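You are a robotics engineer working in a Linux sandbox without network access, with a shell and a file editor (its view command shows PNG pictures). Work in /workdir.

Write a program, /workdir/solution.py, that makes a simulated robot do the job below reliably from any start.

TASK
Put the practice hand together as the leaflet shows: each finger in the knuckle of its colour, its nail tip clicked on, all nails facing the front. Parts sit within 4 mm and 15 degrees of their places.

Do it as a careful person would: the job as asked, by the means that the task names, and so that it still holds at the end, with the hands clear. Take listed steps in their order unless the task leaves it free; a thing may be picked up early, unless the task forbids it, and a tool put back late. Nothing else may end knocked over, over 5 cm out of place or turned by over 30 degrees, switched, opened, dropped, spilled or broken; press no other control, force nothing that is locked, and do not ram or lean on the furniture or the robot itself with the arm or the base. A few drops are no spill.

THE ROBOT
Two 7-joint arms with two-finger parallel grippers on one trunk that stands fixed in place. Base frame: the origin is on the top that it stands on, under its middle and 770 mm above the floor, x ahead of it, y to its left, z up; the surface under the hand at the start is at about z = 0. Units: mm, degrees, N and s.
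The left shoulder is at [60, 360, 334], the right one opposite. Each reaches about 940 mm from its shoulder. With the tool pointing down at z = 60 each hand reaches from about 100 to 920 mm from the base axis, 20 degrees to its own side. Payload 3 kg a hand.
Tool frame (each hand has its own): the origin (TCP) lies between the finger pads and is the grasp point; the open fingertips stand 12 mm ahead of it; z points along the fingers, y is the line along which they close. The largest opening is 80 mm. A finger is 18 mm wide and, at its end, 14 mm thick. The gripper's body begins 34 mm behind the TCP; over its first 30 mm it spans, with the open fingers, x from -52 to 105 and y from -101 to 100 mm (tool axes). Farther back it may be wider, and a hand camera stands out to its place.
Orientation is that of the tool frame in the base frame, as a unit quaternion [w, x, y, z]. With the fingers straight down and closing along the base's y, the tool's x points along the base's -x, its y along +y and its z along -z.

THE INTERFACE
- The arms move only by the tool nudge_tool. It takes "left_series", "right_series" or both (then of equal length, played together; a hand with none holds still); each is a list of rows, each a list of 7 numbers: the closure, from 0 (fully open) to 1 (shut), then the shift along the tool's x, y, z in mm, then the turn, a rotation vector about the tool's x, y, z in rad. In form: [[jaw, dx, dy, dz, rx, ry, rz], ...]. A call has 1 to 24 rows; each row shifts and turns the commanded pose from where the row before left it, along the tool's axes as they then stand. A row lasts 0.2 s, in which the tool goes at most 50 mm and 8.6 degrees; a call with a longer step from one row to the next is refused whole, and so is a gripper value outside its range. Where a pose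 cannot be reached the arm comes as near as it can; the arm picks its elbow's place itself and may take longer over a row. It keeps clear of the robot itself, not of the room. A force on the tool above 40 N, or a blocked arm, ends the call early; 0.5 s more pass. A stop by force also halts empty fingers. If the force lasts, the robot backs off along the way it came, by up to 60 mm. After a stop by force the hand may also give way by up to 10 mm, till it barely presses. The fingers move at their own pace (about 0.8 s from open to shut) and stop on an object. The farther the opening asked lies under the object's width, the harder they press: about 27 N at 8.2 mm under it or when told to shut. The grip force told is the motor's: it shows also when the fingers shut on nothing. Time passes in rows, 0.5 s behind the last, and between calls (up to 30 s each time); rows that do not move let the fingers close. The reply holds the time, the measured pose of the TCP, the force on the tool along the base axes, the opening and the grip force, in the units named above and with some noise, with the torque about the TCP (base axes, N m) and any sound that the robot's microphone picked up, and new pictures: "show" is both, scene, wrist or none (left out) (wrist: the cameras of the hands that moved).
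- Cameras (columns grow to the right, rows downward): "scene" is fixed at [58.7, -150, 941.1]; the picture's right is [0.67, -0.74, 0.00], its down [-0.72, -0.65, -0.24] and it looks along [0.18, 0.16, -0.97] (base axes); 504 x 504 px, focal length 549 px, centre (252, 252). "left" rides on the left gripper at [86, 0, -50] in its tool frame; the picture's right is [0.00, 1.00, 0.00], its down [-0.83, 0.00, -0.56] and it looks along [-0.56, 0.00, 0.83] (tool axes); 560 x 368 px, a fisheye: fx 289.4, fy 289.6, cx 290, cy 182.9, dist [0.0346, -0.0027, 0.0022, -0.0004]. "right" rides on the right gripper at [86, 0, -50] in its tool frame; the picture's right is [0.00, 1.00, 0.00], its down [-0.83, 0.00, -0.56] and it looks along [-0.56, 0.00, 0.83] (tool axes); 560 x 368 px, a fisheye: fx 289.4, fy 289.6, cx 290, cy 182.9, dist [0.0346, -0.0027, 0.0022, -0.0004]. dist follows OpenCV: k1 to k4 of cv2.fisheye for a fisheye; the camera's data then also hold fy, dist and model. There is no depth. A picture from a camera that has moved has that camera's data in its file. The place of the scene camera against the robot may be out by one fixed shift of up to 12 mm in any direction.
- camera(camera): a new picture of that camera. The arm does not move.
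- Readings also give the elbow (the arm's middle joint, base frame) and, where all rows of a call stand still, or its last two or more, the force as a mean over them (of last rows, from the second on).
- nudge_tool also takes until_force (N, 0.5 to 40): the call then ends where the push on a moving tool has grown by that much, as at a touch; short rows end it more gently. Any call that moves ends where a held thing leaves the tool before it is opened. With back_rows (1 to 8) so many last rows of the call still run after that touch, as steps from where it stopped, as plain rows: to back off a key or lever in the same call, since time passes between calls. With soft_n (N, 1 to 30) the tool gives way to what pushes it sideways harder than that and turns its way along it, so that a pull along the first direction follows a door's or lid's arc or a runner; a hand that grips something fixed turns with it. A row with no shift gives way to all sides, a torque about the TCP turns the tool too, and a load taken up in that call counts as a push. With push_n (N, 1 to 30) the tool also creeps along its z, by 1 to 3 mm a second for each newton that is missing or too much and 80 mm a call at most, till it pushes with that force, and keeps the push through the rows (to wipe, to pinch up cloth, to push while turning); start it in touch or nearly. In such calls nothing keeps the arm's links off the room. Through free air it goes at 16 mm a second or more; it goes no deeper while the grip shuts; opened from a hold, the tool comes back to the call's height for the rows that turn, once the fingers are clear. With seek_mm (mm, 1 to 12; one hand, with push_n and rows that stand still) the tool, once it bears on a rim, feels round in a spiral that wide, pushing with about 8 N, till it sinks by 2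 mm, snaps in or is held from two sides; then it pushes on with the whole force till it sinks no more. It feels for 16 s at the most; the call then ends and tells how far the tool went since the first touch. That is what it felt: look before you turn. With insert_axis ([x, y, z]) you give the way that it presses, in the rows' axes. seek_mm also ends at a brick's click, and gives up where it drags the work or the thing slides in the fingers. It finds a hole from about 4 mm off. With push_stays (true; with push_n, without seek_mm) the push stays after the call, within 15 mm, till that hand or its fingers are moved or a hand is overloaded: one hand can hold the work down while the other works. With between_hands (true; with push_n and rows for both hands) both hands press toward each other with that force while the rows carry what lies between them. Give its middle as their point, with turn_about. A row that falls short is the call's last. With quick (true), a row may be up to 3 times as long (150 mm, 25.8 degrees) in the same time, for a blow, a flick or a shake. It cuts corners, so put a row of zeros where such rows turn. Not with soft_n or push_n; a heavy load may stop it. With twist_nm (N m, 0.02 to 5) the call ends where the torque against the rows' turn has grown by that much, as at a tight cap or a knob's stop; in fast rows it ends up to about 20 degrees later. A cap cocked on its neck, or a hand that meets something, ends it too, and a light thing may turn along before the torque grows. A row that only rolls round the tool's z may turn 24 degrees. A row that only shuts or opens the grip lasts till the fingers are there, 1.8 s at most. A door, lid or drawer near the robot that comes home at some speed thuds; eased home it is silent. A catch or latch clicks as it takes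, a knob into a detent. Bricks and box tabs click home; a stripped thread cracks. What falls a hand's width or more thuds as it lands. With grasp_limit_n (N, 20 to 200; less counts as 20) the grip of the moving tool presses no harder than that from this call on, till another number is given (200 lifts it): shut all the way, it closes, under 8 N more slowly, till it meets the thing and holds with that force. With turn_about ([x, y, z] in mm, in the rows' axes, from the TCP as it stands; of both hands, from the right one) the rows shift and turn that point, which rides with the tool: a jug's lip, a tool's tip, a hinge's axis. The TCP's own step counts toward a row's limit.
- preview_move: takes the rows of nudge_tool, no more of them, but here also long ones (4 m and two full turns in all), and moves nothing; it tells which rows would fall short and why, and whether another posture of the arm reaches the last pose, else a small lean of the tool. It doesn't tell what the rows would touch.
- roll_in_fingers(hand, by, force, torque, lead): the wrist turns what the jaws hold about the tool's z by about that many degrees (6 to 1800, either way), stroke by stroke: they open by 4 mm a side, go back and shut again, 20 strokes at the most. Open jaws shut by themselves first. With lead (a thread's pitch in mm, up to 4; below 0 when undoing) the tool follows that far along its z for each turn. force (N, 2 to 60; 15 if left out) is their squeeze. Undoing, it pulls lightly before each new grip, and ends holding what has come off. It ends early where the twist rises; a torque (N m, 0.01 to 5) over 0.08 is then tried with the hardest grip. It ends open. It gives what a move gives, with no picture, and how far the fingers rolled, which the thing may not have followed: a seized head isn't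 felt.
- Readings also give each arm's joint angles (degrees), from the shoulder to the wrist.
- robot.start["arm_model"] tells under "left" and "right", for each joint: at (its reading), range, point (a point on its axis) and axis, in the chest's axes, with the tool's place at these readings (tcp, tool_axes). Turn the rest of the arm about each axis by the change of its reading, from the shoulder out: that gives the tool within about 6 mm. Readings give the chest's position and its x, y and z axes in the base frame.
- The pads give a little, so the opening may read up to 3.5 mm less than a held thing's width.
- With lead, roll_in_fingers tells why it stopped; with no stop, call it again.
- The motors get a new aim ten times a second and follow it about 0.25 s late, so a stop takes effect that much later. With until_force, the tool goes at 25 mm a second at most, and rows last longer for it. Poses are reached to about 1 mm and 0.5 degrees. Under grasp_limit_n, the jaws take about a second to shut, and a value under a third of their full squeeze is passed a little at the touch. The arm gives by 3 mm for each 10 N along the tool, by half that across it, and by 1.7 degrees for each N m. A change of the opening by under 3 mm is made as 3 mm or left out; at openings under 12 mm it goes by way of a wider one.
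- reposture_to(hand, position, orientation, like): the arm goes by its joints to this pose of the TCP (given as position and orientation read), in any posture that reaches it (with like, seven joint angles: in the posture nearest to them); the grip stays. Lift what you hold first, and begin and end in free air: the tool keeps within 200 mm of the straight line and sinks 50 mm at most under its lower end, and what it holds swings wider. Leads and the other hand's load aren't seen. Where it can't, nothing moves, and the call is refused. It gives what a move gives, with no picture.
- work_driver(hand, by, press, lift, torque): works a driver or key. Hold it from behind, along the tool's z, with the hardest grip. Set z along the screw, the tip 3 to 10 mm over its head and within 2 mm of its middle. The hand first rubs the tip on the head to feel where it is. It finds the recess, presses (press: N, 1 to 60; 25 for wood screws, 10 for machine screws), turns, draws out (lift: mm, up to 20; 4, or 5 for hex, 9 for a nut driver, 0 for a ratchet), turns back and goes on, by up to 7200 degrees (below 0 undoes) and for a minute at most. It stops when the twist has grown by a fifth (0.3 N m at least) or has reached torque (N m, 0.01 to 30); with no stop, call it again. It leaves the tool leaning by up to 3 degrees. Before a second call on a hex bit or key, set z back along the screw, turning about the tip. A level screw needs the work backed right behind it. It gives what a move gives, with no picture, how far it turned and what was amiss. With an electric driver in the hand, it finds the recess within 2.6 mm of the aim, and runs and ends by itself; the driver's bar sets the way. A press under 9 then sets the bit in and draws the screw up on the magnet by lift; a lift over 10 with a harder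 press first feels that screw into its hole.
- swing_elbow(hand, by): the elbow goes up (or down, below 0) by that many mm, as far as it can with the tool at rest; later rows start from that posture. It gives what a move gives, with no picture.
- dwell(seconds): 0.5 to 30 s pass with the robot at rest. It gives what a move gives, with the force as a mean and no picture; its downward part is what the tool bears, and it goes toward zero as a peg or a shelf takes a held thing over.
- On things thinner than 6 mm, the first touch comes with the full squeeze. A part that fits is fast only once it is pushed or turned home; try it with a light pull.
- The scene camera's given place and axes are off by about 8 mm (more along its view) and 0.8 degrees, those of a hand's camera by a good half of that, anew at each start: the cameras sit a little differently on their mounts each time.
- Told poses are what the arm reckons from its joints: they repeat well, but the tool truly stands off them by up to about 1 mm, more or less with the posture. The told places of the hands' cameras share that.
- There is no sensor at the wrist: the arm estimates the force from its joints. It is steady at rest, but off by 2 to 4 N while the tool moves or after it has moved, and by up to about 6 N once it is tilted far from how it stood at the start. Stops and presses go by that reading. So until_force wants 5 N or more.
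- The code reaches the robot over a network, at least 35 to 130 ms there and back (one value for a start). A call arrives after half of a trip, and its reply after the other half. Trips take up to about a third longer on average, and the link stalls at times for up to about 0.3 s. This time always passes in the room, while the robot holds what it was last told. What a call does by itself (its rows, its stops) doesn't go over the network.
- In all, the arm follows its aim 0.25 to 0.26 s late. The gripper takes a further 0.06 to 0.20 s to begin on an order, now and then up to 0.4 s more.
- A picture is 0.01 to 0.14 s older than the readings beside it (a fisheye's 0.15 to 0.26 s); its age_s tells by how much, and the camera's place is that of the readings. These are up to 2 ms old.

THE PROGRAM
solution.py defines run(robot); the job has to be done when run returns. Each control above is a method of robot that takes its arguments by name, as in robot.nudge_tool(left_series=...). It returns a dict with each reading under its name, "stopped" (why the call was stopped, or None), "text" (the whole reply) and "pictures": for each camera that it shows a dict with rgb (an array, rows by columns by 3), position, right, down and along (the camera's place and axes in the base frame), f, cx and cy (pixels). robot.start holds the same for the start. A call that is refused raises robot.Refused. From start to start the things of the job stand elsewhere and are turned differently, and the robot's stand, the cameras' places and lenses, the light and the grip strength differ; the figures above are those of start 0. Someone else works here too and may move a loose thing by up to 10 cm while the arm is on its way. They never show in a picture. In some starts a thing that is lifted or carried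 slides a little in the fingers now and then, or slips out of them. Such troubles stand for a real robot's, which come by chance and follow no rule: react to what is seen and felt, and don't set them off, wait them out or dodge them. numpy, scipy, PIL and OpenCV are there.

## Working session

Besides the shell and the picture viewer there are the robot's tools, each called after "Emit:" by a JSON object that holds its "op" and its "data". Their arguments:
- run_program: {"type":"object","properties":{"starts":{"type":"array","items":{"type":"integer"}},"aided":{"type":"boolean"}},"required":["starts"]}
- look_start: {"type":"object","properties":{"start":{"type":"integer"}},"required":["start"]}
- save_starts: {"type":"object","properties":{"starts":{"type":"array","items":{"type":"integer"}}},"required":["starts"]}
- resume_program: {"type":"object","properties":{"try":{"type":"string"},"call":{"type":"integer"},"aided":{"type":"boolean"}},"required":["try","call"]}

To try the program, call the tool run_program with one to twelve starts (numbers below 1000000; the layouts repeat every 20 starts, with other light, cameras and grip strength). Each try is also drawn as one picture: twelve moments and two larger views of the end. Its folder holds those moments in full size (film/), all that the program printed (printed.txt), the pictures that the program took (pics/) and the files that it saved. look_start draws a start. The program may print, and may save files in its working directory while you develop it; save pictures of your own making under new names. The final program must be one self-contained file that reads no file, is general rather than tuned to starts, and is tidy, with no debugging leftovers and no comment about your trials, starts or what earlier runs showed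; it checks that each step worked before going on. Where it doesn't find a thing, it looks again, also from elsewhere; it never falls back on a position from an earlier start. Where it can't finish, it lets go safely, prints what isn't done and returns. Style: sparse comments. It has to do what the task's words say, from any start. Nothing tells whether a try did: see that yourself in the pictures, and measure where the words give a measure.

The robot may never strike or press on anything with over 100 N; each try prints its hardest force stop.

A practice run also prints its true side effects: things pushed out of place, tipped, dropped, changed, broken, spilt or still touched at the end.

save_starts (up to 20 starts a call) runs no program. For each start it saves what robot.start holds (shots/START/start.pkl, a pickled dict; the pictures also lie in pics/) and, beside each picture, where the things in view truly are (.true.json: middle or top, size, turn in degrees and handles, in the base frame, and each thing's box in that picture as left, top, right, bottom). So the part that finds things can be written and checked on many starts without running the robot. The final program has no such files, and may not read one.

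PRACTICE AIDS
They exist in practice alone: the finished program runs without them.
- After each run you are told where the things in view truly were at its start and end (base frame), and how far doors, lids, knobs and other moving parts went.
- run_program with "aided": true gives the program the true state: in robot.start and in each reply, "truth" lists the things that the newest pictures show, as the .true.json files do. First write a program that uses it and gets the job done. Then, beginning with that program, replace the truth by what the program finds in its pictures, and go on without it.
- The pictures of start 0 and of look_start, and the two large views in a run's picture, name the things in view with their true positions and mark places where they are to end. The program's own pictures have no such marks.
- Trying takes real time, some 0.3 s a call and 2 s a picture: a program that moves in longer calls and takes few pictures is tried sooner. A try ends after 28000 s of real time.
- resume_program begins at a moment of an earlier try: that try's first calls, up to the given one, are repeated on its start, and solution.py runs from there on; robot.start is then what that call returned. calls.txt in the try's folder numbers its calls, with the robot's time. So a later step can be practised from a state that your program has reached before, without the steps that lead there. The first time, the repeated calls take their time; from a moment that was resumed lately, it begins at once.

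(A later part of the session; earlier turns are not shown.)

```bash
cd /workdir; cat src/h_job.py
```

```text
# The job.

TOUCH = 6
FINGER_PUSHES, TIP_PUSHES = [(TOUCH, 5), (12, 7), (14, 7)], [(18, 5), (26, 9)]
PECKS = [(0, 0, 0), (0, 0, 0), (0, 0, 9), (0, 0, -9), (1, 0, 0), (-1, 0, 0), (0, 1, 0), (0, -1, 0), (0, 0, 18), (0, 0, -18)]


def jaw_frame(hold):
    """A frame on a held part: at the TCP's height, with y across the jaws and z along the part."""
    across = unit(hold.R[1] * (1, 1, 0))
    return Pose(hold.inv.p * Z, np.c_[np.cross(across, Z), across, Z])


def settled(hold):
    """How a part comes to lie when the jaws shut on it: midway between them, and flat on both."""
    frame, along = jaw_frame(hold), unit(hold.R[:, 2] * (1, 0, 1))
    return Pose(hold(frame.p) * (1, 0, 1), np.c_[np.cross(Y, along), Y, along]) @ frame.inv


class Job(Surveyor):
    def work(self):
        for arm in self.arms:
            arm.line(Pose(arm.aim.p + (-40, 0, max(0, 380 - arm.aim.p[2])), arm.aim.R))
        self.assemble()
        self.finish()

    def assemble(self):
        for _ in range(120):
            try:
                if not self.surveyed:
                    self.retreat()
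                    self.survey()
                if not self.step():
                    return
            except Trouble as trouble:
                print(trouble)
                dbg('trouble', self)
                self.surveyed = False
                self.setbacks += 1
            if self.setbacks > 14:
                return

    def step(self):
        """Does the next thing to do; tells whether there was one."""
        stuck = self.setbacks % 4 == 3
        for arm in self.arms:
            if arm.load:
                go_on = self.insert if arm.hold.R[2, 2] < -0.9 else self.hand_over
                self.set_down(arm) if stuck else go_on(arm)
                return True
        due = [f for f in self.fingers if not f.seated] or [t for t in self.tips if not t.seated]
        if not due:
            return self.inspect()
        due = sorted((part for part in due if part.pose), key=lambda part: part.is_tip and not part.standing)
        for part in due:
            pick = self.plan(part)
            if pick:
                if not (stuck and self.relocate(part)):
                    self.fetch(part, pick)
                return True
        if any(map(self.relocate, due)) or any(map(self.shove, due)):
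            return True
        raise Trouble("no part that is due can be found and reached")

    def fetch(self, part, pick, snug=True):
        arm, (high, hover, _) = pick.route.arm, pick.route.poses
        dbg('fetch', part.name, arm.side, pick.cost, part.standing)
        self.take_over(pick.route)
        arm.jaws(pick.grasp.opening)
        planned, views = part.pose, [arm.look()]
        if not is_there(part, views, self.things(part)):
            raise Trouble(f"the {part.name} is not where it was")
        arm.go(hover, until_force=15)
        views.append(arm.look())
        met = self.fit_part(part, resting(part), views)
        dbg('fit', part, views, met, planned.step_to(part.pose) * (1, 1, 1, 57, 57, 57))
        if met < self.enough(0.5):
            raise Trouble(f"the {part.name} is not as it was")
        tool = (part.pose if part.standing else spun_like(part.pose, planned)) @ pick.grasp.pose
        change = (planned @ pick.grasp.pose).inv @ tool
        if norm(change.p) < 4 and change.angle < 20:
            self.grip(arm, part, tool, snug)
            arm.load = part
            arm.go(shift(z=20) @ tool if part.standing else backed(tool, HOVER), 8, settle=0)
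        arm.go(high)
        if arm.load and snug:
            self.fit_load(arm, arm.look())
        return bool(arm.load)

    def grip(self, arm, part, tool, snug=True):
        arm.go(arm.line_up(tool, (HOVER - 5, HOVER - 10)), 3, until_force=TOUCH + 2)
        arm.jaws(0)
        dbg('grip', arm.opening - 2 * part.radius, arm.pose.step_to(tool)[:3], arm.force)
        if arm.opening < 2 * part.radius - 4 or snug and arm.opening > 2 * part.radius + 2:
            raise Trouble(f"the {part.name} is not well between the jaws")
        arm.hold = arm.first_hold = settled(arm.pose.inv @ part.pose) if snug else arm.pose.inv @ part.pose

    def fit_load(self, arm, view):
        """Finds how the part lies in the jaws. Mostly it can only have slid along its axis and spun about it."""
        part, others = arm.load, self.things()
        known = spun_like(arm.first_hold @ shift(z=(arm.first_hold.inv @ arm.hold).p[2]), arm.hold)
        frame = jaw_frame(known)
        view.carried = [arm.gripper(view.pose)]
        sights = [Sight(view, others)]

        def fit(spread, slides, tilts, spins):
            guesses = [{part: view.pose @ known @ frame @ turn(Y, tilt) @ shift(z=slide) @ turn(Z, spin) @ frame.inv}
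                       for slide in slides for tilt in tilts for spin in spins]
            refine_best(guesses, {part: spread}, [view], others, (6, 3, 2),
                        lambda: colour_fit(part, sights) - 0.04 * (abs(spin_to(part.pose, view.pose @ known)) > 8))
            if not part.is_tip:
                pegs = part.portion(2, 4).at(spun_like(part.pose, view.pose @ known))
                part.pose = read_turn(pegs, [view], [*others, part.portion(0, 2)], range(-42, 43, 14), 0.15)
            return refine({part: spread}, [view], others, (2, 1.5)), colour_fit(part, sights), view.pose.inv @ part.pose

        spins = {0, 15, -15} if part.is_tip else {0}
        met, colours, hold = fit(leeway((0.25, 0.3, 3), (0.3, 0.5, 10), frame), (0, -4), (0,), spins)
        if met < 0.55:
            if part.is_tip:
                spins.add(nail_spin(part.at(view.pose @ spun_like(hold, known)), sights))
            loose = fit(leeway((2, 0.3, 3), (0.3, 5, 10), frame), (4, 0, -4, -8, -12), (0, 12, -12), spins)
            dbg('loose', met, colours, *loose[:2])
            if sum(loose[:2]) > met + colours + 0.08:
                met, _, hold = loose
                arm.first_hold = hold
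        if abs(spin_to(hold, known)) < 8:
            hold = hold @ turn(Z, spin_to(hold, known) / 2)
        part.pose = view.pose @ hold
        dbg('load', part, [view], met, (arm.first_hold @ frame).step_to(hold @ frame) * (1, 1, 1, 57, 57, 57))
        if met < 0.25:
            raise Trouble(f"the {part.name} is not seen in the {arm.side} hand")
        arm.hold = hold

    def hand_over(self, giver):
        part, taker = giver.load, self.other(giver)
        plan = self.plan_handover(giver, part, giver.hold)
        if not plan:
            return self.set_down(giver)
        dbg('handover', part.name, plan.cost, plan.giving.poses[-1].p, plan.taking.poses[-1].p)
        self.take_over(plan.giving)
        giver.go(plan.giving.poses[-1])
        self.travel(plan.taking)
        taker.jaws(plan.grasp.opening)
        views = [taker.look()]
        taker.go(plan.taking.poses[1])
        views.append(taker.look())
        part.pose = giver.pose @ giver.hold
        for view in views:
            view.carried.append(giver.gripper())
        met = self.fit_part(part, leeway(2, (1.5, 1.5, 15)), views)
        dbg('fit', part, views, met, (giver.pose @ giver.hold).step_to(part.pose) * (1, 1, 1, 57, 57, 57))
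        if met < 0.3:
            raise Trouble(f"the {part.name} is not seen in the {giver.side} hand")
        giver.hold = giver.first_hold = spun_like(giver.hold, giver.pose.inv @ part.pose)
        tool = part.pose @ plan.grasp.pose
        if (plan.taking.poses[-1].inv @ tool).angle > 10:
            return taker.go(plan.taking.poses[0])
        self.grip(taker, part, tool)
        giver.load, taker.load = None, part
        giver.jaws(2 * part.radius + JAW_ROOM)
        giver.go(plan.giving.poses[0])
        self.fit_load(taker, taker.look())

    def insert(self, arm):
        part = arm.load
        grasp = Grasp(0, arm.hold.inv, 2 * part.radius + JAW_ROOM)
        route = self.place_route(arm, part, grasp)
        if not route:
            return self.set_down(arm)
        self.take_over(route)
        views = []
        for height in (20, 7):
            tool, seen = self.aim_at_seat(arm, views)
            if not seen:
                raise Trouble(f"the place of the {part.name} is not where it was")
            arm.go(backed(tool, part.travel + height, arm.hold.R[:, 2]), 2 * height, until_force=15)
        for x, y, spin in PECKS:
            tool, _ = self.aim_at_seat(arm, views)
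            if self.push_in(arm, tool @ arm.hold @ shift(x, y) @ turn(Z, spin)):
                break
            views = []
        else:
            if not self.setbacks:
                raise Trouble(f"the {part.name} does not go in")
            arm.go(backed(arm.aim, HOVER), 12)
            return self.set_down(arm)
        arm.jaws(grasp.opening)
        arm.load, part.seated, self.setbacks = None, True, 0
        self.follow_hand()
        arm.go(backed(arm.aim, HOVER), 12)
        view = arm.look()
        dbg('seated', part, [view])
        if not is_there(part, [view], self.things(part)):
            raise Trouble(f"the {part.name} is not seen in its place")
        self.rise(arm)

    def aim_at_seat(self, arm, views):
        """Looks at the held part and at what receives it; tells where the tool has to go, and whether that was seen."""
        part, before = arm.load, self.hand.pose
        views.append(arm.look())
        self.fit_load(arm, views[-1])
        met = refine({self.hand: STEADY}, views[-3:], self.things(self.hand), (6, 4, 3, 2))
        dbg('base', self.hand, views[-1:], met, before.step_to(self.hand.pose) * (1, 1, 1, 57, 57, 57))
        self.follow_hand()
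        seat = self.hand.pose @ part.seat
        if part.is_tip:
            finger = self.fingers[self.tips.index(part)]
            met = (met + refine({finger: WOBBLING}, views[-3:], self.things(finger), (6, 4, 3, 2))) / 2
            dbg('base', finger, views[-1:], met, seat.step_to(finger.pose @ shift(z=finger.length)) * (1, 1, 1, 57, 57, 57))
            seat = finger.pose @ shift(z=finger.length)
        else:
            first = 3 + 3 * self.fingers.index(part)
            socket, others = self.hand.portion(first, first + 3), [self.hand.portion(0, 3), *self.things(self.hand)]
            local = refine({socket: leeway((1, 1, 0.02), 0.02, part.seat)}, views[-3:], others, (3, 2, 1.5))
            dbg('socket', local, seat.step_to(socket.pose @ part.seat)[:3])
            met, seat = (met + local) / 2, socket.pose @ part.seat
        seen = met > self.enough(0.53) and is_there(self.hand, views, self.things(self.hand))
        if not seen:
            self.hand.pose = before
            seat = before @ part.seat
        self.follow_hand()
        return seat @ arm.hold.inv, seen

    def push_in(self, arm, seat):
        """Lowers the held part to its seat; if it does not go home, lifts it off again."""
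        def short():
            return seat.inv((arm.pose @ arm.hold).p)[2]

        part, tool, up = arm.load, seat @ arm.hold.inv, arm.hold.R[:, 2]
        foot = arm.hold((0, 0, 0 if part.is_tip else -ROOT_PEG))
        aim = arm.line_up(tool, [part.travel + height for height in (5, 3, 1.2)], foot, up)
        for force, depth in TIP_PUSHES if part.is_tip else FINGER_PUSHES:
            arm.line(backed(aim, -depth, up), 1.2, until_force=force)
            firm = force > TOUCH
            if firm and not part.is_tip and short() > part.travel - 3:
                arm.seek(-up)
                aim = backed(arm.aim, -short(), up)
            home = "snap" in arm.text if part.is_tip else short() < 3
            if firm and not home:
                self.fit_load(arm, arm.look())
            dbg('down', short(), arm.pose.step_to(tool) * (1, 1, 1, 57, 57, 57), arm.force, home)
            if home or firm and short() > part.travel - 2:
                break
        home = home or short() < 1
        height = up @ aim.inv(arm.pose.p)
        arm.go(backed(aim, height if home else height + part.travel + 6 - short(), up), 4)
        return home

    def relocate(self, part):
        """Moves a part that cannot be taken as it lies into the open."""
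        for pick in self.picks(part, moving_grasps(part))[:4]:
            if next(self.clearings(pick.route.arm, part, pick.grasp), None):
                if self.fetch(part, pick, snug=False):
                    self.set_down(pick.route.arm)
                return True
        return False

    def shove(self, part):
        """Pushes a lying part that cannot be gripped out of its tight spot."""
        route = not part.standing and self.plan_shove(part)
        if route:
            _, hover, start, end, above = route.poses
            dbg('shove', part.name, route.arm.side, start.p, end.p, start.R[:, 2])
            self.take_over(route)
            route.arm.jaws(0)
            route.arm.go(hover, until_force=15)
            for pose in (start, end, above):
                route.arm.go(pose, 4, until_force=TOUCH + 2)
            route.arm.jaws(32)
            part.pose = shift(*end.p - start.p) @ part.pose
            self.find_again(route.arm, part)
        return bool(route)

    def find_again(self, arm, part):
        self.setbacks += 1
        self.rise(arm)
        self.locate_parts([part], self.look_at([part.centre], 190))

    def set_down(self, arm):
        """Puts the held part on the table, in the open."""
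        part, grasp = arm.load, Grasp(0, arm.hold.inv, min(80, arm.opening + JAW_ROOM))
        routes = list(itertools.islice(self.clearings(arm, part, grasp), 8))
        if not routes:
            raise Trouble(f"there is no room to put the {part.name} down")
        route = next((route for route in routes if self.plan(part.at(route.poses[-1] @ arm.hold))), routes[0])
        dbg('set down', part.name, route.poses[-1].p)
        high, hover, tool = route.poses
        self.take_over(route)
        arm.go(hover, until_force=15)
        arm.line(backed(tool, -1), 3, until_force=TOUCH)
        arm.jaws(grasp.opening)
        arm.load, part.pose = None, arm.pose @ arm.hold
        arm.go(hover, 8, settle=0)
        arm.go(high)
        self.find_again(arm, part)

    def inspect(self):
        """Checks all seats once more; tells whether work is left."""
        routes = self.viewpoints(self.hand.pose((0, 0, 160)), 220, across=self.hand.pose.R[:, 0])
        self.locate_parts(self.parts, self.tour(routes))
        return not all(part.seated for part in self.parts)

    def retreat(self):
        for arm in self.arms:
            if not arm.load:
                arm.jaws(max(32, min(80, arm.opening + JAW_ROOM * (arm.jaw == 1))))
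            if np.abs(arm.q - REST).max() > 0.2 and arm.aim.p[2] < 350:
                arm.line(backed(arm.aim, HOVER), 12)

    def finish(self):
        try:
            self.retreat()
            for arm in self.arms:
                if arm.load:
                    self.set_down(arm)
        except Trouble as trouble:
            print(trouble)
        self.park_both()
        left = [part.name for part in self.parts if not part.seated]
        print("not in place: " + ", ".join(left) if left else "the practice hand is complete")


def run(robot):
    Job(robot).work()
```

```bash
cd /workdir; cat src/c_zsearch.py; cat src/g_survey.py
```

```text
# Searching the pictures for things, by the colours that their shapes would show.

Match = namedtuple("Match", "score shares thing")
REWARD = np.array([2, 2, 3, 2, 3, 3, 3, 3, 3, 2], np.float32)
TELLING = np.array([1, 2, 0.2, 1, 2, 2, 2, 2, 2, 1])
WORK_AREA = np.stack(np.meshgrid(np.arange(60, 660, 3.0), np.arange(-660, 661, 3.0)), -1)
OUTSKIRTS = (np.abs(WORK_AREA - (325, 0)) > (235, 480)).any(-1)


class Sight:
    """A view, less what known things hide in it."""

    def __init__(self, view, things):
        self.view, self.eye = view, view.eye
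        grid = np.stack(np.meshgrid(*(np.arange(1.5, n, 4) for n in view.camera.size)), -1)
        pieces = [(piece, t.pose) for t in (*things, *view.carried) for piece in t.shape.pieces]
        self.depth = view.cast(pieces, grid.reshape(-1, 2))[2].reshape(grid.shape[:2]).astype(np.float32) + 2
        self.depth[[0, -1]] = self.depth[:, [0, -1]] = 0

    def read(self, x, y, z):
        """The colour cells at points in the camera's frame, and whether the points are in sight."""
        u, v = (np.clip(w + 0.5, 0, n - 1).astype(np.int32)
                for w, n in zip(self.view.camera.pixels(x, y, z), self.view.camera.size))
        return self.view.cells[v, u], x * x + y * y + z * z < self.depth[v // 4, u // 4] ** 2


def coverage(shape, R, p, sights, stride=1):
    """For many poses and each label: the area that shows that colour, and the area that should."""
    points, labels = shape.points[::stride].T.astype(np.float32), shape.labels[::stride]
    hits, areas = np.zeros((2, len(p), len(labels)), np.float32)
    for sight in sights:
        eye = np.einsum("nji,nj->ni", R, sight.eye.p - p) - shape.centre
        turned = (sight.eye.R.T @ R).astype(np.float32).transpose(1, 0, 2)
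        cells, seen = sight.read(*(turned @ points + sight.eye.inv(p).T.astype(np.float32)[..., None]))
        nearness = (300 / np.linalg.norm(eye, axis=1, keepdims=True).clip(shape.radius * 3)) ** 2
        area = shape.shown[(eye @ SIDES.T).argmax(1), ::stride] * seen * nearness.astype(np.float32)
        hits, areas = hits + area * chances()[labels, cells], areas + area
    return [stride * a @ np.eye(OTHER + 1, dtype=np.float32)[labels] for a in (hits, areas)]


def agreement(shape, R, p, sights, stride=1):
    """For many poses: a score, and for each label the share of its area that shows that colour."""
    hits, areas = coverage(shape, R, p, sights, stride)
    score = hits @ REWARD - areas.sum(1)
    coloured = (hits[:, RED:OTHER].sum(1) + 1) / (areas[:, RED:OTHER].sum(1) + 1)
    return score - 0.7 * areas.sum(1) * np.maximum(0, 1 - coloured / 0.25), hits / (areas + 20)


def stacked(poses):
    return np.array([pose.R for pose in poses]), np.array([pose.p for pose in poses])


def colour_fit(part, sights):
    """How much of a part's skin and of its colour the pictures bear out, from 0 to 1."""
    return agreement(part.shape, *stacked([part.pose]), sights)[1][0, [SKIN, part.digit.colour]].mean()


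def nail_spin(tip, sights):
    """The spin about its axis that would fit a tip best to the colours in the pictures."""
    poses = [tip.pose @ turn(Z, spin) for spin in range(0, 360, 12)]
    return 12 * agreement(tip.shape, *stacked(poses), sights)[0].argmax()


def polished(thing, R, p, sights, jitter):
    """Improves each pose by trying small changes: shifts, turns about the vertical and about its own z."""
    shape, random, tries = thing.shape, np.random.default_rng(0), 24
    for scale in np.geomspace(1, 0.15, 10):
        change = random.normal(size=(len(p), tries, 5)) * jitter * scale
        change[:, 0] = 0
        change = change.reshape(-1, 5)
        centres = np.repeat(p + R @ shape.centre, tries, 0) + change[:, :3]
        R = turns(Z, np.radians(change[:, 3])) @ np.repeat(R, tries, 0) @ turns(Z, np.radians(change[:, 4]))
        p = centres - R @ shape.centre
        best = agreement(shape, R, p, sights, 2)[0].reshape(-1, tries).argmax(1) + np.arange(0, len(p), tries)
        R, p = R[best], p[best]
    return [Match(score, shares, thing.at(Pose(*pose)))
            for score, shares, *pose in zip(*agreement(shape, R, p, sights), p, R)]


def search(thing, groups, sights, jitter, keep):
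    """Polishes the best pose from each of the most promising groups of poses; best first."""
    found = []
    for R, p in groups:
        scores, shares = agreement(thing.shape, R, p, sights, 5)
        best = scores.argmax()
        found.append((shares[best] @ TELLING, R[best], p[best]))
    found = sorted(found, key=lambda f: -f[0])[:keep]
    if not found:
        return []
    matches = polished(thing, np.array([f[1] for f in found]), np.array([f[2] for f in found]), sights, jitter)
    return sorted(matches, key=lambda m: -m.score)


def spots(sights, labels, height, size):
    """Places at a height where a patch of that size has these labels in all pictures; the likeliest first."""
    points = np.c_[WORK_AREA.reshape(-1, 2), np.full(WORK_AREA.size // 2, height)]
    chance = chances()[labels].sum(0)
    total, count = np.zeros((2, len(points)))
    for sight in sights:
        cells, seen = sight.read(*sight.eye.inv(points).T.astype(np.float32))
        total, count = total + seen * chance[cells], count + seen
    mean = (total / (count + 0.3)).reshape(WORK_AREA.shape[:2])
    mean = cv2.GaussianBlur(mean, (0, 0), size / 12) - 0.5 * cv2.GaussianBlur(mean, (0, 0), size / 2.5)
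    peaks = (mean == cv2.dilate(mean, np.ones((size // 3 | 1,) * 2))) & (mean > 0.25)
    return points[peaks.ravel()][np.argsort(OUTSKIRTS[peaks] - mean[peaks])]


def around(radius):
    return [shift()] + [turn(Z, a) @ shift(radius) @ turn(Z, -a) for a in range(0, 360, 60)]


def stances(part, in_block):
    """The ways a part may stand, and lie, at the origin."""
    foot = 0 if part.is_tip or in_block else ROOT_PEG
    yaws, rolls = (range(0, 360, 30), (0, 60, 90, 120, 180, 240, 270, 300)) if part.is_tip else ([0], [0])
    standing = [spot @ shift(z=foot) @ turn(Z, yaw) for spot in around(3.5) for yaw in yaws]
    lying = [shift(z=part.radius + 0.3) @ turn(Z, heading) @ turn(Y, 90) @ turn(Z, roll) @ shift(z=-f * part.length)
             for heading in range(0, 360, 20) for roll in rolls for f in (0.3, 0.5, 0.7)]
    return stacked(standing), stacked(lying)


def assign(matches):
    """The poses of the best matches by name, at most one for a place."""
    def within(a, b):
        return a.shape.gap(a.pose.inv([b.centre]))[0] < 2

    taken = {}
    for _, _, thing in sorted(matches, key=lambda m: -m.score):
        if thing.name not in taken and not any(within(thing, t) or within(t, thing) for t in taken.values()):
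            taken[thing.name] = thing
    return {name: thing.pose for name, thing in taken.items()}


def find_bases(things, views):
    sights = [Sight(view, []) for view in views]
    R, p = stacked([spot @ turn(Z, yaw) for spot in around(14) for yaw in range(0, 360, 12)])
    groups = [(R, p + spot * (1, 1, 0)) for spot in spots(sights, [DARK, SKIN], 15, 100)[:7]]
    matches = [match for thing in things for match in search(thing, groups, sights, (6, 6, 0, 6, 0), 4)]
    return assign([match for match in matches if match.shares[DARK] > 0.55])


def find_leaflet(leaflet, views, others):
    """Tells the leaflet by the lower part of its print and the table before it."""
    sheet = [(x, y, z) for x in (-210, 210) for y, z in ((0, 0), (60, 119), (9, 0))]
    foot = Thing(leaflet.name, Shape([Piece(OTHER, sheet, leaflet.shape.pieces[0].marks),
                                      Piece(WOOD, box((-210, 210), (-40, 0), (0, 0.5)))], 15))
    groups = [stacked([shift(x, y) @ turn(Z, yaw) for x in range(340, 700, 15) for y in range(-320, 321, 25)])
              for yaw in range(-130, -49, 8)]
    matches = search(foot, groups, [Sight(view, others) for view in views], (12, 30, 0, 6, 0), 4)
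    return assign([match for match in matches if min(match.shares[[DARK, OTHER]]) > 0.4])


def find_parts(parts, views, others, bases):
    """Looks for loose parts on the table and on the bases."""
    def gap(thing, points, height):
        return thing.shape.gap(thing.pose.inv(points * (1, 1, 0) + height * Z))

    sights = [Sight(view, others) for view in views]
    places = []
    for base, height in [(None, 9), (None, 27)] + [(base, 9) for base in bases]:
        top = base.shape.pieces[0].corners[:, 2].max() if base else 0
        found = spots(sights, [SKIN, RED, YELLOW, GREEN, BLUE, PURPLE], top + height, 16)
        found = found[np.min([gap(thing, found, top + 6) for thing in others], axis=0) > 1]
        found = found[gap(base, found, 6) < 6] if base else found
        places += [(np.r_[spot[:2], top], int(top > HAND_BASE)) for spot in found[:20]]
    matches = []
    for part in parts:
        ways = [stances(part, False), stances(part, True)]
        groups = [(R, p + spot) for spot, in_block in places for R, p in ways[in_block]]
        matches += [match for match in search(part, groups, sights, (2.5, 2.5, 0.7, 10, 15), 9)
                    if match.shares[SKIN] > max(0.25, 0.6 - match.shares[part.digit.colour])
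                    and match.shares[part.digit.colour] > 0.08
                    and all(base.shape.gap(base.pose.inv([match.thing.centre]))[0] > 3 for base in bases)]
    return assign(matches)


# Finding out where everything is.

OVERVIEWS = [[(320, 0), (290, 230), (290, -230)], [(400, 130), (400, -130), (240, 0)], [(330, 330), (330, -330)]]
SWEEPS = [*([(x, y) for y in range(-360, 361, 180)] for x in (290, 430, 170)),
          [(x, y) for y in (540, -540) for x in (230, 450)], [(520, 0), (560, 330), (560, -330)]]
MOUNTED = leeway(4, 0.6)
SLIDING = leeway((8, 8, 0.3), (0.1, 0.1, 5))
STEADY = leeway((1.5, 1.5, 0.02), (0.02, 0.02, 0.7), shift(z=110))
WOBBLING = leeway((0.8, 0.8, 0.4), (2, 2, 3), shift(z=-ROOT_PEG / 2))


def resting(part):
    if part.standing:
        return leeway((3, 3, 1), (0.7, 0.7, 15))
    up = unit(part.pose.R[2] * (1, 1, 0))
    return leeway((3, 1, 3), (1.5, 8, 20), Pose(part.length / 2 * Z, np.c_[np.cross(up, Z), up, Z]))


def is_there(thing, views, others):
    """Tells whether the views show a thing's colours where it should be, or hardly show that place."""
    hits, areas = coverage(thing.shape, *stacked([thing.pose]), [Sight(view, others) for view in views])
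    tests = [(SKIN, 100, 0.28), (thing.digit.colour, 20, 0.25)] if isinstance(thing, Part) else [(DARK, 100, 0.4)]
    dbg('shares', thing.name, *[(hits[0, label] + trust) / (areas[0, label] + trust) for label, trust, _ in tests])
    return all(hits[0, label] + trust > least * (areas[0, label] + trust) for label, trust, least in tests)


def close_views(point, views):
    """The views that show a point from near by, nearest first."""
    def shows(view):
        pixel = view.project(point)
        return (np.abs(pixel - view.camera.size / 2) < view.camera.size / 2 - 35).all()

    near = [view for view in views if norm(view.eye.p - point) < 270 and shows(view)]
    return sorted(near, key=lambda view: norm(view.eye.p - point))


class Surveyor(Planner):
    surveyed = False

    def enough(self, met):
        """The share of edges that a fit has to meet: as given at first, less after setbacks."""
        return max(0.33, met - 0.04 * self.setbacks)

    def tour(self, routes):
        views = []
        for route in sorted(routes, key=lambda route: route.arm.side):
            try:
                self.take_over(route)
                views.append(route.arm.look())
            except Trouble as trouble:
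                print(trouble)
        return views

    def look_at(self, targets, distance):
        return self.tour([route for target in targets for route in self.viewpoints(np.array(target), distance)])

    def follow_hand(self):
        for part in self.parts:
            if part.seated:
                part.pose = self.hand.pose @ part.seat

    def survey(self):
        """Finds all things anew; while a part is held, only the large ones."""
        self.park_both()
        self.hand.pose = self.leaflet.pose = None
        views = []
        for places in OVERVIEWS:
            views += self.look_at([(x, y, 0) for x, y in places], 410)
            if self.locate_bases(views):
                break
        else:
            raise Trouble("the hand, the block and the board are not all to be seen")
        free_handed = not any(arm.load for arm in self.arms)
        routes = [route for arm in self.arms for route in self.viewpoints(self.hand.pose((0, 0, 130)), 210, [arm])]
        if free_handed:
            routes += self.viewpoints(self.block.pose((0, 0, 45)), 200) + self.viewpoints(self.board.pose((0, 0, 25)), 200)
        near = self.tour(routes)
        if not all(is_there(base, near, self.things(base)) for base in self.bases):
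            raise Trouble("something was moved while looking")
        views += near
        self.calibrate(views)
        if free_handed:
            self.locate_parts(self.parts, views)
        self.locate_pins()
        self.surveyed = True
        dbg('survey', self, views)

    def locate_bases(self, views):
        poses = find_bases(self.bases, views)
        dbg('bases', list(poses))
        if len(poses) < len(self.bases):
            return False
        hand, block, board = self.bases
        for base in self.bases:
            base.pose = poses[base.name]
        cameras = {view.camera: MOUNTED for view in views}
        refine_best([{}, {block: board.pose, board: block.pose}], {block: SLIDING, board: SLIDING, **cameras},
                    views, [], (12, 8, 4, 2))
        either_way = polished(hand, *stacked([hand.pose, hand.pose @ turn(Z, 180)]),
                              [Sight(view, []) for view in views], (4, 4, 0, 4, 0))
        dbg('either way', [match.score for match in either_way])
        hand.pose = max(either_way, key=lambda match: match.score).thing.pose
        met = refine({**dict.fromkeys(self.bases, SLIDING), **cameras}, views, [], (6, 4, 3, 2))
        dbg('bases met', met)
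        self.follow_hand()
        self.leaflet.pose = find_leaflet(self.leaflet, views, self.things(self.leaflet)).get(self.leaflet.name)
        return True

    def calibrate(self, views):
        """Fits the cameras' places on the grippers together with the bases."""
        free = {**dict.fromkeys(self.bases, SLIDING), **{view.camera: MOUNTED for view in views}}
        others = self.things(*self.bases)
        refine(free, views, others, (10, 6, 4))
        met = refine({**free, **dict.fromkeys(views, leeway(0.3, 0.06))}, views, others, (3, 2, 2))
        dbg('calibrated', met, [arm.camera.told.step_to(arm.camera.pose) * (1, 1, 1, 57, 57, 57) for arm in self.arms])
        self.follow_hand()

    def locate_pins(self):
        """The board looks alike both ways round; the tips that stand on its pins tell which way it lies."""
        feet = [tip.pose.p for tip in self.tips if tip.pose and tip.standing]
        for pose in (self.board.pose, self.board.pose @ turn(Z, 180)):
            as_before = self.pins.pose and (self.pins.pose.inv @ pose).angle < 45
            if as_before or feet and cKDTree(feet).query(pose(PINS))[0].min() < 4:
                self.pins.pose = pose
                return

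    def locate_parts(self, parts, views):
        """Finds the parts that are not seen in their seats: from near by, and all over the table if some are missing."""
        missing = [part for part in parts
                   if not (part.seated and is_there(part, close_views(part.centre, views), self.things(part)))]
        decoys, visited, sweeps = list(self.columns), [], iter(SWEEPS)
        while missing:
            poses = find_parts(missing, views, self.things(*missing) + decoys, self.bases)
            for part in missing:
                part.pose = poses.get(part.name)
            found, targets = [part for part in missing if part.pose], []
            for part in found:
                met = self.fit_resting(part, views)
                doubtful = met < 0.55 or len(close_views(part.centre, views)) < 2
                if doubtful and all(norm(part.centre - other) > 30 for other in visited):
                    targets.append(part.centre)
                elif met < self.enough(0.45):
                    decoys.append(part.at(poses[part.name]))
                else:
                    part.seated = False
                    missing.remove(part)
            dbg('parts', len(found), len(missing), len(targets))
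            if found:
                visited += targets
                views += self.look_at(targets, 190)
            elif places := next(sweeps, None):
                views += self.look_at([(x, y, 0) for x, y in places], 270)
            else:
                break
        for part in missing:
            if not part.seated:
                part.pose = self.hand.pose @ part.seat @ shift(z=7 * part.is_tip)
                if self.fit_resting(part, views) < 0.55:
                    part.pose = None
        self.follow_hand()

    def fit_resting(self, part, views):
        met = self.fit_part(part, resting(part), close_views(part.centre, views)[:3])
        if -3 < self.clearance(part) < 0:
            part.pose = shift(z=-self.clearance(part)) @ part.pose
        dbg('confirm', part.name, met, part.centre.round())
        return met

    def fit_part(self, part, spread, views):
        """Fits a part that is roughly known; tells the share of its edges that were met."""
        others = self.things(part)
        if part.is_tip:
            refine({part: spread}, views, others, (6, 4))
            sights = [Sight(view, others) for view in views]
            guesses = [{part: part.pose @ turn(Z, spin)} for spin in {0, nail_spin(part, sights)}]
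            return refine_best(guesses, {part: spread}, views, others, (4, 3, 2), lambda: colour_fit(part, sights))
        body = part.portion(0, 2)
        for reach in (6, 3, 2):
            refine({body: spread}, views, [*others, part.portion(2, 4).at(body.pose)], [reach])
        part.pose = read_turn(part.portion(2, 3).at(body.pose), views, others, range(0, 360, 20))
        return refine({part: leeway((1, 1, 0.5), (0.5, 0.5, 8))}, views, others, (2, 1.5))
```

```bash
cd /workdir; cat src/a_math.py src/b_shapes.py
```

```text
import copy
import functools
import itertools
from collections import namedtuple

import cv2
import numpy as np
from scipy.linalg import block_diag
from scipy.spatial import ConvexHull, cKDTree
from scipy.spatial.transform import Rotation

X, Y, Z = np.eye(3)


def unit(v):
    v = np.asarray(v, float)
    return v / np.linalg.norm(v, axis=-1, keepdims=True)


def norm(v):
    return float(np.linalg.norm(v))


def rotation(vector):
    return cv2.Rodrigues(np.asarray(vector, float))[0]


def turns(axis, angles):
    k = np.cross(np.eye(3), axis)
    return np.eye(3) + np.sin(angles)[:, None, None] * k + (1 - np.cos(angles))[:, None, None] * (k @ k)


class Pose:
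    """A rigid transform; `a @ b` chains two, `a(points)` moves points."""

    def __init__(self, p=(0, 0, 0), R=np.eye(3)):
        self.p, self.R = np.array(p, float), np.array(R, float)

    def __matmul__(self, other):
        return Pose(self.R @ other.p + self.p, self.R @ other.R)

    def __call__(self, points):
        return np.asarray(points, float) @ self.R.T + self.p

    @property
    def inv(self):
        return Pose(-self.R.T @ self.p, self.R.T)

    @property
    def rotvec(self):
        return Rotation.from_matrix(self.R).as_rotvec()

    @property
    def angle(self):
        return np.degrees(np.arccos(np.clip((np.trace(self.R) - 1) / 2, -1, 1)))

    def nudged(self, step):
        return self @ Pose(step[:3], rotation(step[3:]))

    def step_to(self, other):
        d = self.inv @ other
        return np.r_[d.p, d.rotvec]


def shift(x=0, y=0, z=0):
    return Pose((x, y, z))


def turn(axis, degrees):
    return Pose(R=rotation(np.radians(degrees) * axis))


def spin_to(pose, model):
    """The degrees that a pose has to spin about its own z to be as near to the model as it can."""
    R = pose.R.T @ model.R
    return np.degrees(np.arctan2(R[1, 0] - R[0, 1], R[0, 0] + R[1, 1]))


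def spun_like(pose, model):
    return pose @ turn(Z, spin_to(pose, model))


# Shapes. A part's z runs from its foot to its top and its nail faces -y.

WOOD, SKIN, WHITE, DARK, RED, YELLOW, GREEN, BLUE, PURPLE, OTHER = range(10)
Digit = namedtuple("Digit", "name colour radius length tip_radius knuckle_radius x z fan")
DIGITS = [
    Digit("middle", GREEN, 9.2, 57.0, 8.75, 10.35, -11.0, 131.0, 0),
    Digit("ring", BLUE, 8.8, 51.0, 8.35, 9.95, 14.0, 128.0, 6),
    Digit("index", YELLOW, 9.0, 47.0, 8.6, 10.2, -35.8, 127.0, -8),
    Digit("little", PURPLE, 8.2, 35.0, 7.8, 9.4, 38.0, 119.0, 14),
    Digit("thumb", RED, 10.1, 25.0, 9.5, 11.3, -63.6, 90.0, -33),
]
ROOT_PEG, TOP_PEG, TIP_BODY, HAND_BASE = 13.9, 8.1, 27.3, 14.0
PINS = np.array([(-55, 29.5, 12), (0, 29.5, 12), (55, 29.5, 12), (-28.2, -35.5, 12), (28.2, -35.5, 12)])
SIDES = unit([v for v in itertools.product(range(-3, 4), repeat=3) if max(map(abs, v)) == 3])


def box(x, y, z):
    return np.array(list(itertools.product(x, y, z)), float)


def lathe(profile, sides=24):
    a = np.arange(sides) * 2 * np.pi / sides
    grow = 2 / (1 + np.cos(np.pi / sides))
    return np.array([(grow * r * np.cos(b), grow * r * np.sin(b), z) for z, r in profile for b in a])


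def end_face(label, z, place=Pose()):
    return Piece(label, place(box((-99, 99), (-99, 99), (z - 0.01, z + 0.01))))


def bounding_sphere(points):
    centre = (points.max(0) + points.min(0)) / 2
    return centre, np.linalg.norm(points - centre, axis=1).max()


def keyed(radius, heights):
    """A prism with a flat at the back: the shape of pegs and sockets."""
    return np.array([(radius * np.cos(a), radius * np.sin(a), z)
                     for a in np.radians(range(150, 391, 40)) for z in heights])


class Piece:
    """A convex solid of one material. Marks are solids that paint the surface within them."""

    def __init__(self, label, corners, marks=(), exact=True, faceted=False):
        self.hull = ConvexHull(corners)
        self.label, self.marks, self.exact, self.faceted = label, marks, exact, faceted
        self.corners = self.hull.points[self.hull.vertices]
        planes = self.hull.equations
        self.planes = planes[np.unique(planes.round(4), axis=0, return_index=True)[1]].astype(np.float32)
        self.centre, self.radius = bounding_sphere(self.corners)

    def gap(self, points):
        return (points.astype(np.float32) @ self.planes[:, :3].T + self.planes[:, 3]).max(1)

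    def paint(self, points):
        """For each point the number of the mark on it, 0 for none."""
        found = np.zeros(len(points), int)
        for number, mark in enumerate(self.marks, 1):
            found[mark.gap(points) < 0] = number
        return found

    def patch(self, points):
        """For each point the number of the facet or mark that it lies on."""
        return (points @ self.planes[:, :3].T + self.planes[:, 3]).argmax(1) if self.faceted else self.paint(points)

    def hit(self, origin, rays):
        """The distance along each ray to the piece, inf for a miss."""
        distance = np.full(len(rays), np.inf)
        c = self.centre - origin
        near = np.flatnonzero(c @ c - (rays @ c) ** 2 < self.radius ** 2)
        inside = -(self.planes[:, :3] @ origin + self.planes[:, 3]).astype(np.float32)
        if len(near) and (inside < 0).any():
            inverse = self.planes[:, :3] / (inside[:, None] + 1e-9) @ rays[near].astype(np.float32).T
            enter, leave = inverse[inside < 0].min(0), inverse[inside >= 0].max(0)
            ok = (enter > 0) & (enter > leave)
            distance[near[ok]] = 1 / enter[ok]
        return distance

    def sample(self, spacing):
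        """Points spread evenly over the surface, with their normals and labels."""
        tri = self.hull.points[self.hull.simplices]
        area = np.linalg.norm(np.cross(tri[:, 1] - tri[:, 0], tri[:, 2] - tri[:, 0]), axis=1) / 2
        k = np.arange(int(area.sum() / spacing ** 2)) + 0.5
        face = np.searchsorted(np.cumsum(area), k * spacing ** 2)
        u, v = np.sqrt(k * 0.7548777 % 1), k * 0.5698403 % 1
        points = np.einsum("nk,nkj->nj", np.c_[1 - u, u * v, u - u * v], tri[face])
        labels = np.array([piece.label for piece in (self, *self.marks)])
        return points, self.hull.equations[face, :3], labels[self.paint(points)]


class Shape:
    def __init__(self, pieces, spacing):
        self.pieces, self.spacing = pieces, spacing
        self.corners = np.vstack([p.corners for p in pieces])
        self.centre, self.radius = bounding_sphere(self.corners)
        points, normals, labels = map(np.concatenate, zip(*(p.sample(spacing) for p in pieces)))
        order = cKDTree(points, leafsize=1).indices  # so that every n-th point is an even sample, too
        outside = order[self.gap(points + 0.1 * normals)[order] > 0]
        self.points, self.normals, self.labels = points[outside], normals[outside], labels[outside]
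        self.probes = np.vstack([self.points] + [p.corners[::1 + len(p.corners) // 40] for p in pieces])

    def gap(self, points):
        return np.min([p.gap(points) for p in self.pieces], axis=0)

    def tree(self):
        return cKDTree(self.probes)

    def shown(self):
        """The area that each surface point shows from each of the SIDES."""
        areas = []
        for side in SIDES:
            eye = self.centre + (150 + 2 * self.radius) * side
            rays, distance = unit(self.points - eye), np.linalg.norm(self.points - eye, axis=1)
            seen = np.min([p.hit(eye, rays) for p in self.pieces], axis=0) > distance - 0.5
            areas.append(seen * np.maximum(0, -(rays * self.normals).sum(1)) * self.spacing ** 2)
        return np.array(areas, np.float32)


class Thing:
    def __init__(self, name, shape, pose=None):
        self.name, self.shape, self.pose = name, shape, pose

    def at(self, pose):
        other = copy.copy(self)
        other.pose = pose
        return other

    def portion(self, first, end):
        return Thing(self.name, Shape(self.shape.pieces[first:end], 4), self.pose)

    @property
    def centre(self):
        return self.pose(self.shape.centre)

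    @property
    def lowest(self):
        return self.pose(self.shape.corners)[:, 2].min()

    def gap(self, other, limit=40.0):
        """The free distance to another thing, as far as it is under the limit."""
        if norm(self.centre - other.centre) > self.shape.radius + other.shape.radius + limit:
            return limit
        for a, b in ((self, other), (other, self)):
            points = (a.pose.inv @ b.pose)(b.shape.probes)
            low, high = a.shape.corners.min(0) - limit, a.shape.corners.max(0) + limit
            points = points[((points > low) & (points < high)).all(1)]
            if len(points):
                limit = min(limit, float(a.shape.gap(points).min()))
        return limit


class Part(Thing):
    """A finger or a nail tip."""

    def __init__(self, digit, is_tip):
        shape = tip_shape(digit) if is_tip else finger_shape(digit)
        super().__init__(digit.name + (" nail tip" if is_tip else " finger"), shape)
        self.digit, self.is_tip = digit, is_tip
        self.radius = digit.tip_radius if is_tip else digit.radius
        self.length = TIP_BODY if is_tip else digit.length
        self.deep_hold, self.top_hold = 17 if is_tip else digit.length - 6, max(24.5, self.length - 4)
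        self.travel = TOP_PEG if is_tip else ROOT_PEG
        self.seat = knuckle(digit) @ shift(z=digit.length if is_tip else 0)
        self.seated = False

    @property
    def standing(self):
        return self.pose.R[2, 2] > 0.7


def knuckle(digit):
    return shift(digit.x, 0, digit.z) @ turn(Y, digit.fan)


def finger_shape(digit):
    r, length = digit.radius, digit.length
    body = lathe([(0, r - 1), (1, r + 0.2), (0.55 * length, r + 0.4), (length - 1.1, r - 0.4), (length, r - 1.5)])
    return Shape([
        Piece(SKIN, body),
        Piece(digit.colour, lathe([(1.4, r + 0.32), (5.3, r + 0.32)])),
        Piece(WHITE, keyed(4.45, (length, length + TOP_PEG)), faceted=True),
        Piece(WHITE, keyed(5.8, (-ROOT_PEG, 0)), faceted=True),
    ], 2.5)


def tip_shape(digit):
    r, k = digit.tip_radius, digit.tip_radius / 8.5
    sections = [(9, 3.7, 0.7, -0.1), (11, 6.85, 0.9, 2), (18, 7.6, 0.9, 3.1), (26, 7.4, 0.9, 3),
                (33, 5.55, 0.8, 1.4), (36.3, 2.85, 0.5, 0.7), (38.2, 0.8, 0.1, 0.2)]
    nail = [(half * k * s, -r - ridge + (ridge + edge * k) * s * s, z)
            for z, half, ridge, edge in sections for s in np.linspace(-1, 1, 7)]
    body = lathe([(0, r + 0.15), (14, r + 0.26), (22, r - 0.47 * k), (TIP_BODY, r - 3.3 * k)])
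    hole = Piece(DARK, keyed(4.7, (-1, 0.1)))
    return Shape([Piece(SKIN, body, [hole, end_face(SKIN, TIP_BODY)]), Piece(digit.colour, nail)], 2.5)


def hand_shape():
    def palm(rings):
        return Piece(SKIN, np.vstack([lathe([(z, 1)]) * (a, b, 1) for z, a, b in rings]), exact=False)

    foot = np.vstack([box((-74.7, 74.7), (-54.7, 54.7), (1.2, 12.8)), box((-73.5, 73.5), (-53.5, 53.5), (0, HAND_BASE))])
    pieces = [Piece(DARK, foot),
              palm([(HAND_BASE, 31, 20), (36, 30, 18)]),
              palm([(36, 30, 18), (62, 44, 17), (88, 47, 15), (98, 44, 13)])]
    for digit in DIGITS:
        place, r = knuckle(digit), digit.knuckle_radius
        hole = Piece(DARK, place(keyed(5.92, (-0.1, 1))))
        pieces.append(Piece(SKIN, place(lathe([(-32, r), (-8, r)])), exact=False))
        pieces.append(Piece(SKIN, place(lathe([(-8, r), (0, r)])), [end_face(SKIN, 0, place), hole]))
        pieces.append(Piece(digit.colour, place(lathe([(-4.75, r + 0.18), (-0.85, r + 0.18)]))))
    return Shape(pieces, 4)


def plate_shape(height):
    return Shape([Piece(DARK, box((-85, 85), (-65, 65), (0, height)), [end_face(DARK, height)])], 8)


def pins_shape():
    return Shape([Piece(DARK, pin + lathe([(0, 4.3), (5, 4.3)], 8)) for pin in PINS], 3)


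def leaflet_shape():
    side = [(0, 0), (134, 265), (193, 0)]
    dark_print = Piece(DARK, box((42, 182), (0, 60), (13, 108)))
    return Shape([Piece(OTHER, [(x, y, z) for x in (-210, 210) for y, z in side], [dark_print])], 15)


@functools.lru_cache(None)
def gripper_shape(opening):
    half = opening / 2
    pieces = [Piece(OTHER, np.vstack([box((-x, x), (-y, y), (z,)) for x, y, z in
                                    ((14, 98, -33), (25, 103, -70), (32, 103, -112))])),
              Piece(OTHER, box((-53, -25), (-19, 19), (-86, -44)))]
    camera = [(73, -59), (90, -46), (112, -74), (93, -90), (25, -102), (25, -85)]
    pieces.append(Piece(OTHER, [(x, y, z) for x, z in camera for y in (-15, 15)]))
    for s in (-1, 1):
        pieces.append(Piece(OTHER, box((-9.5, 9.5), (s * half, s * (half + 14.5)), (-8.5, 11.5))))
        pieces.append(Piece(OTHER, np.vstack([box((-10, 10), (s * (half + 8), s * (half + 16)), (-7,)),
                                            box((-12, 12), (s * (half + 13), s * (half + 29)), (-34, -24))])))
    return Shape(pieces, 8)
```

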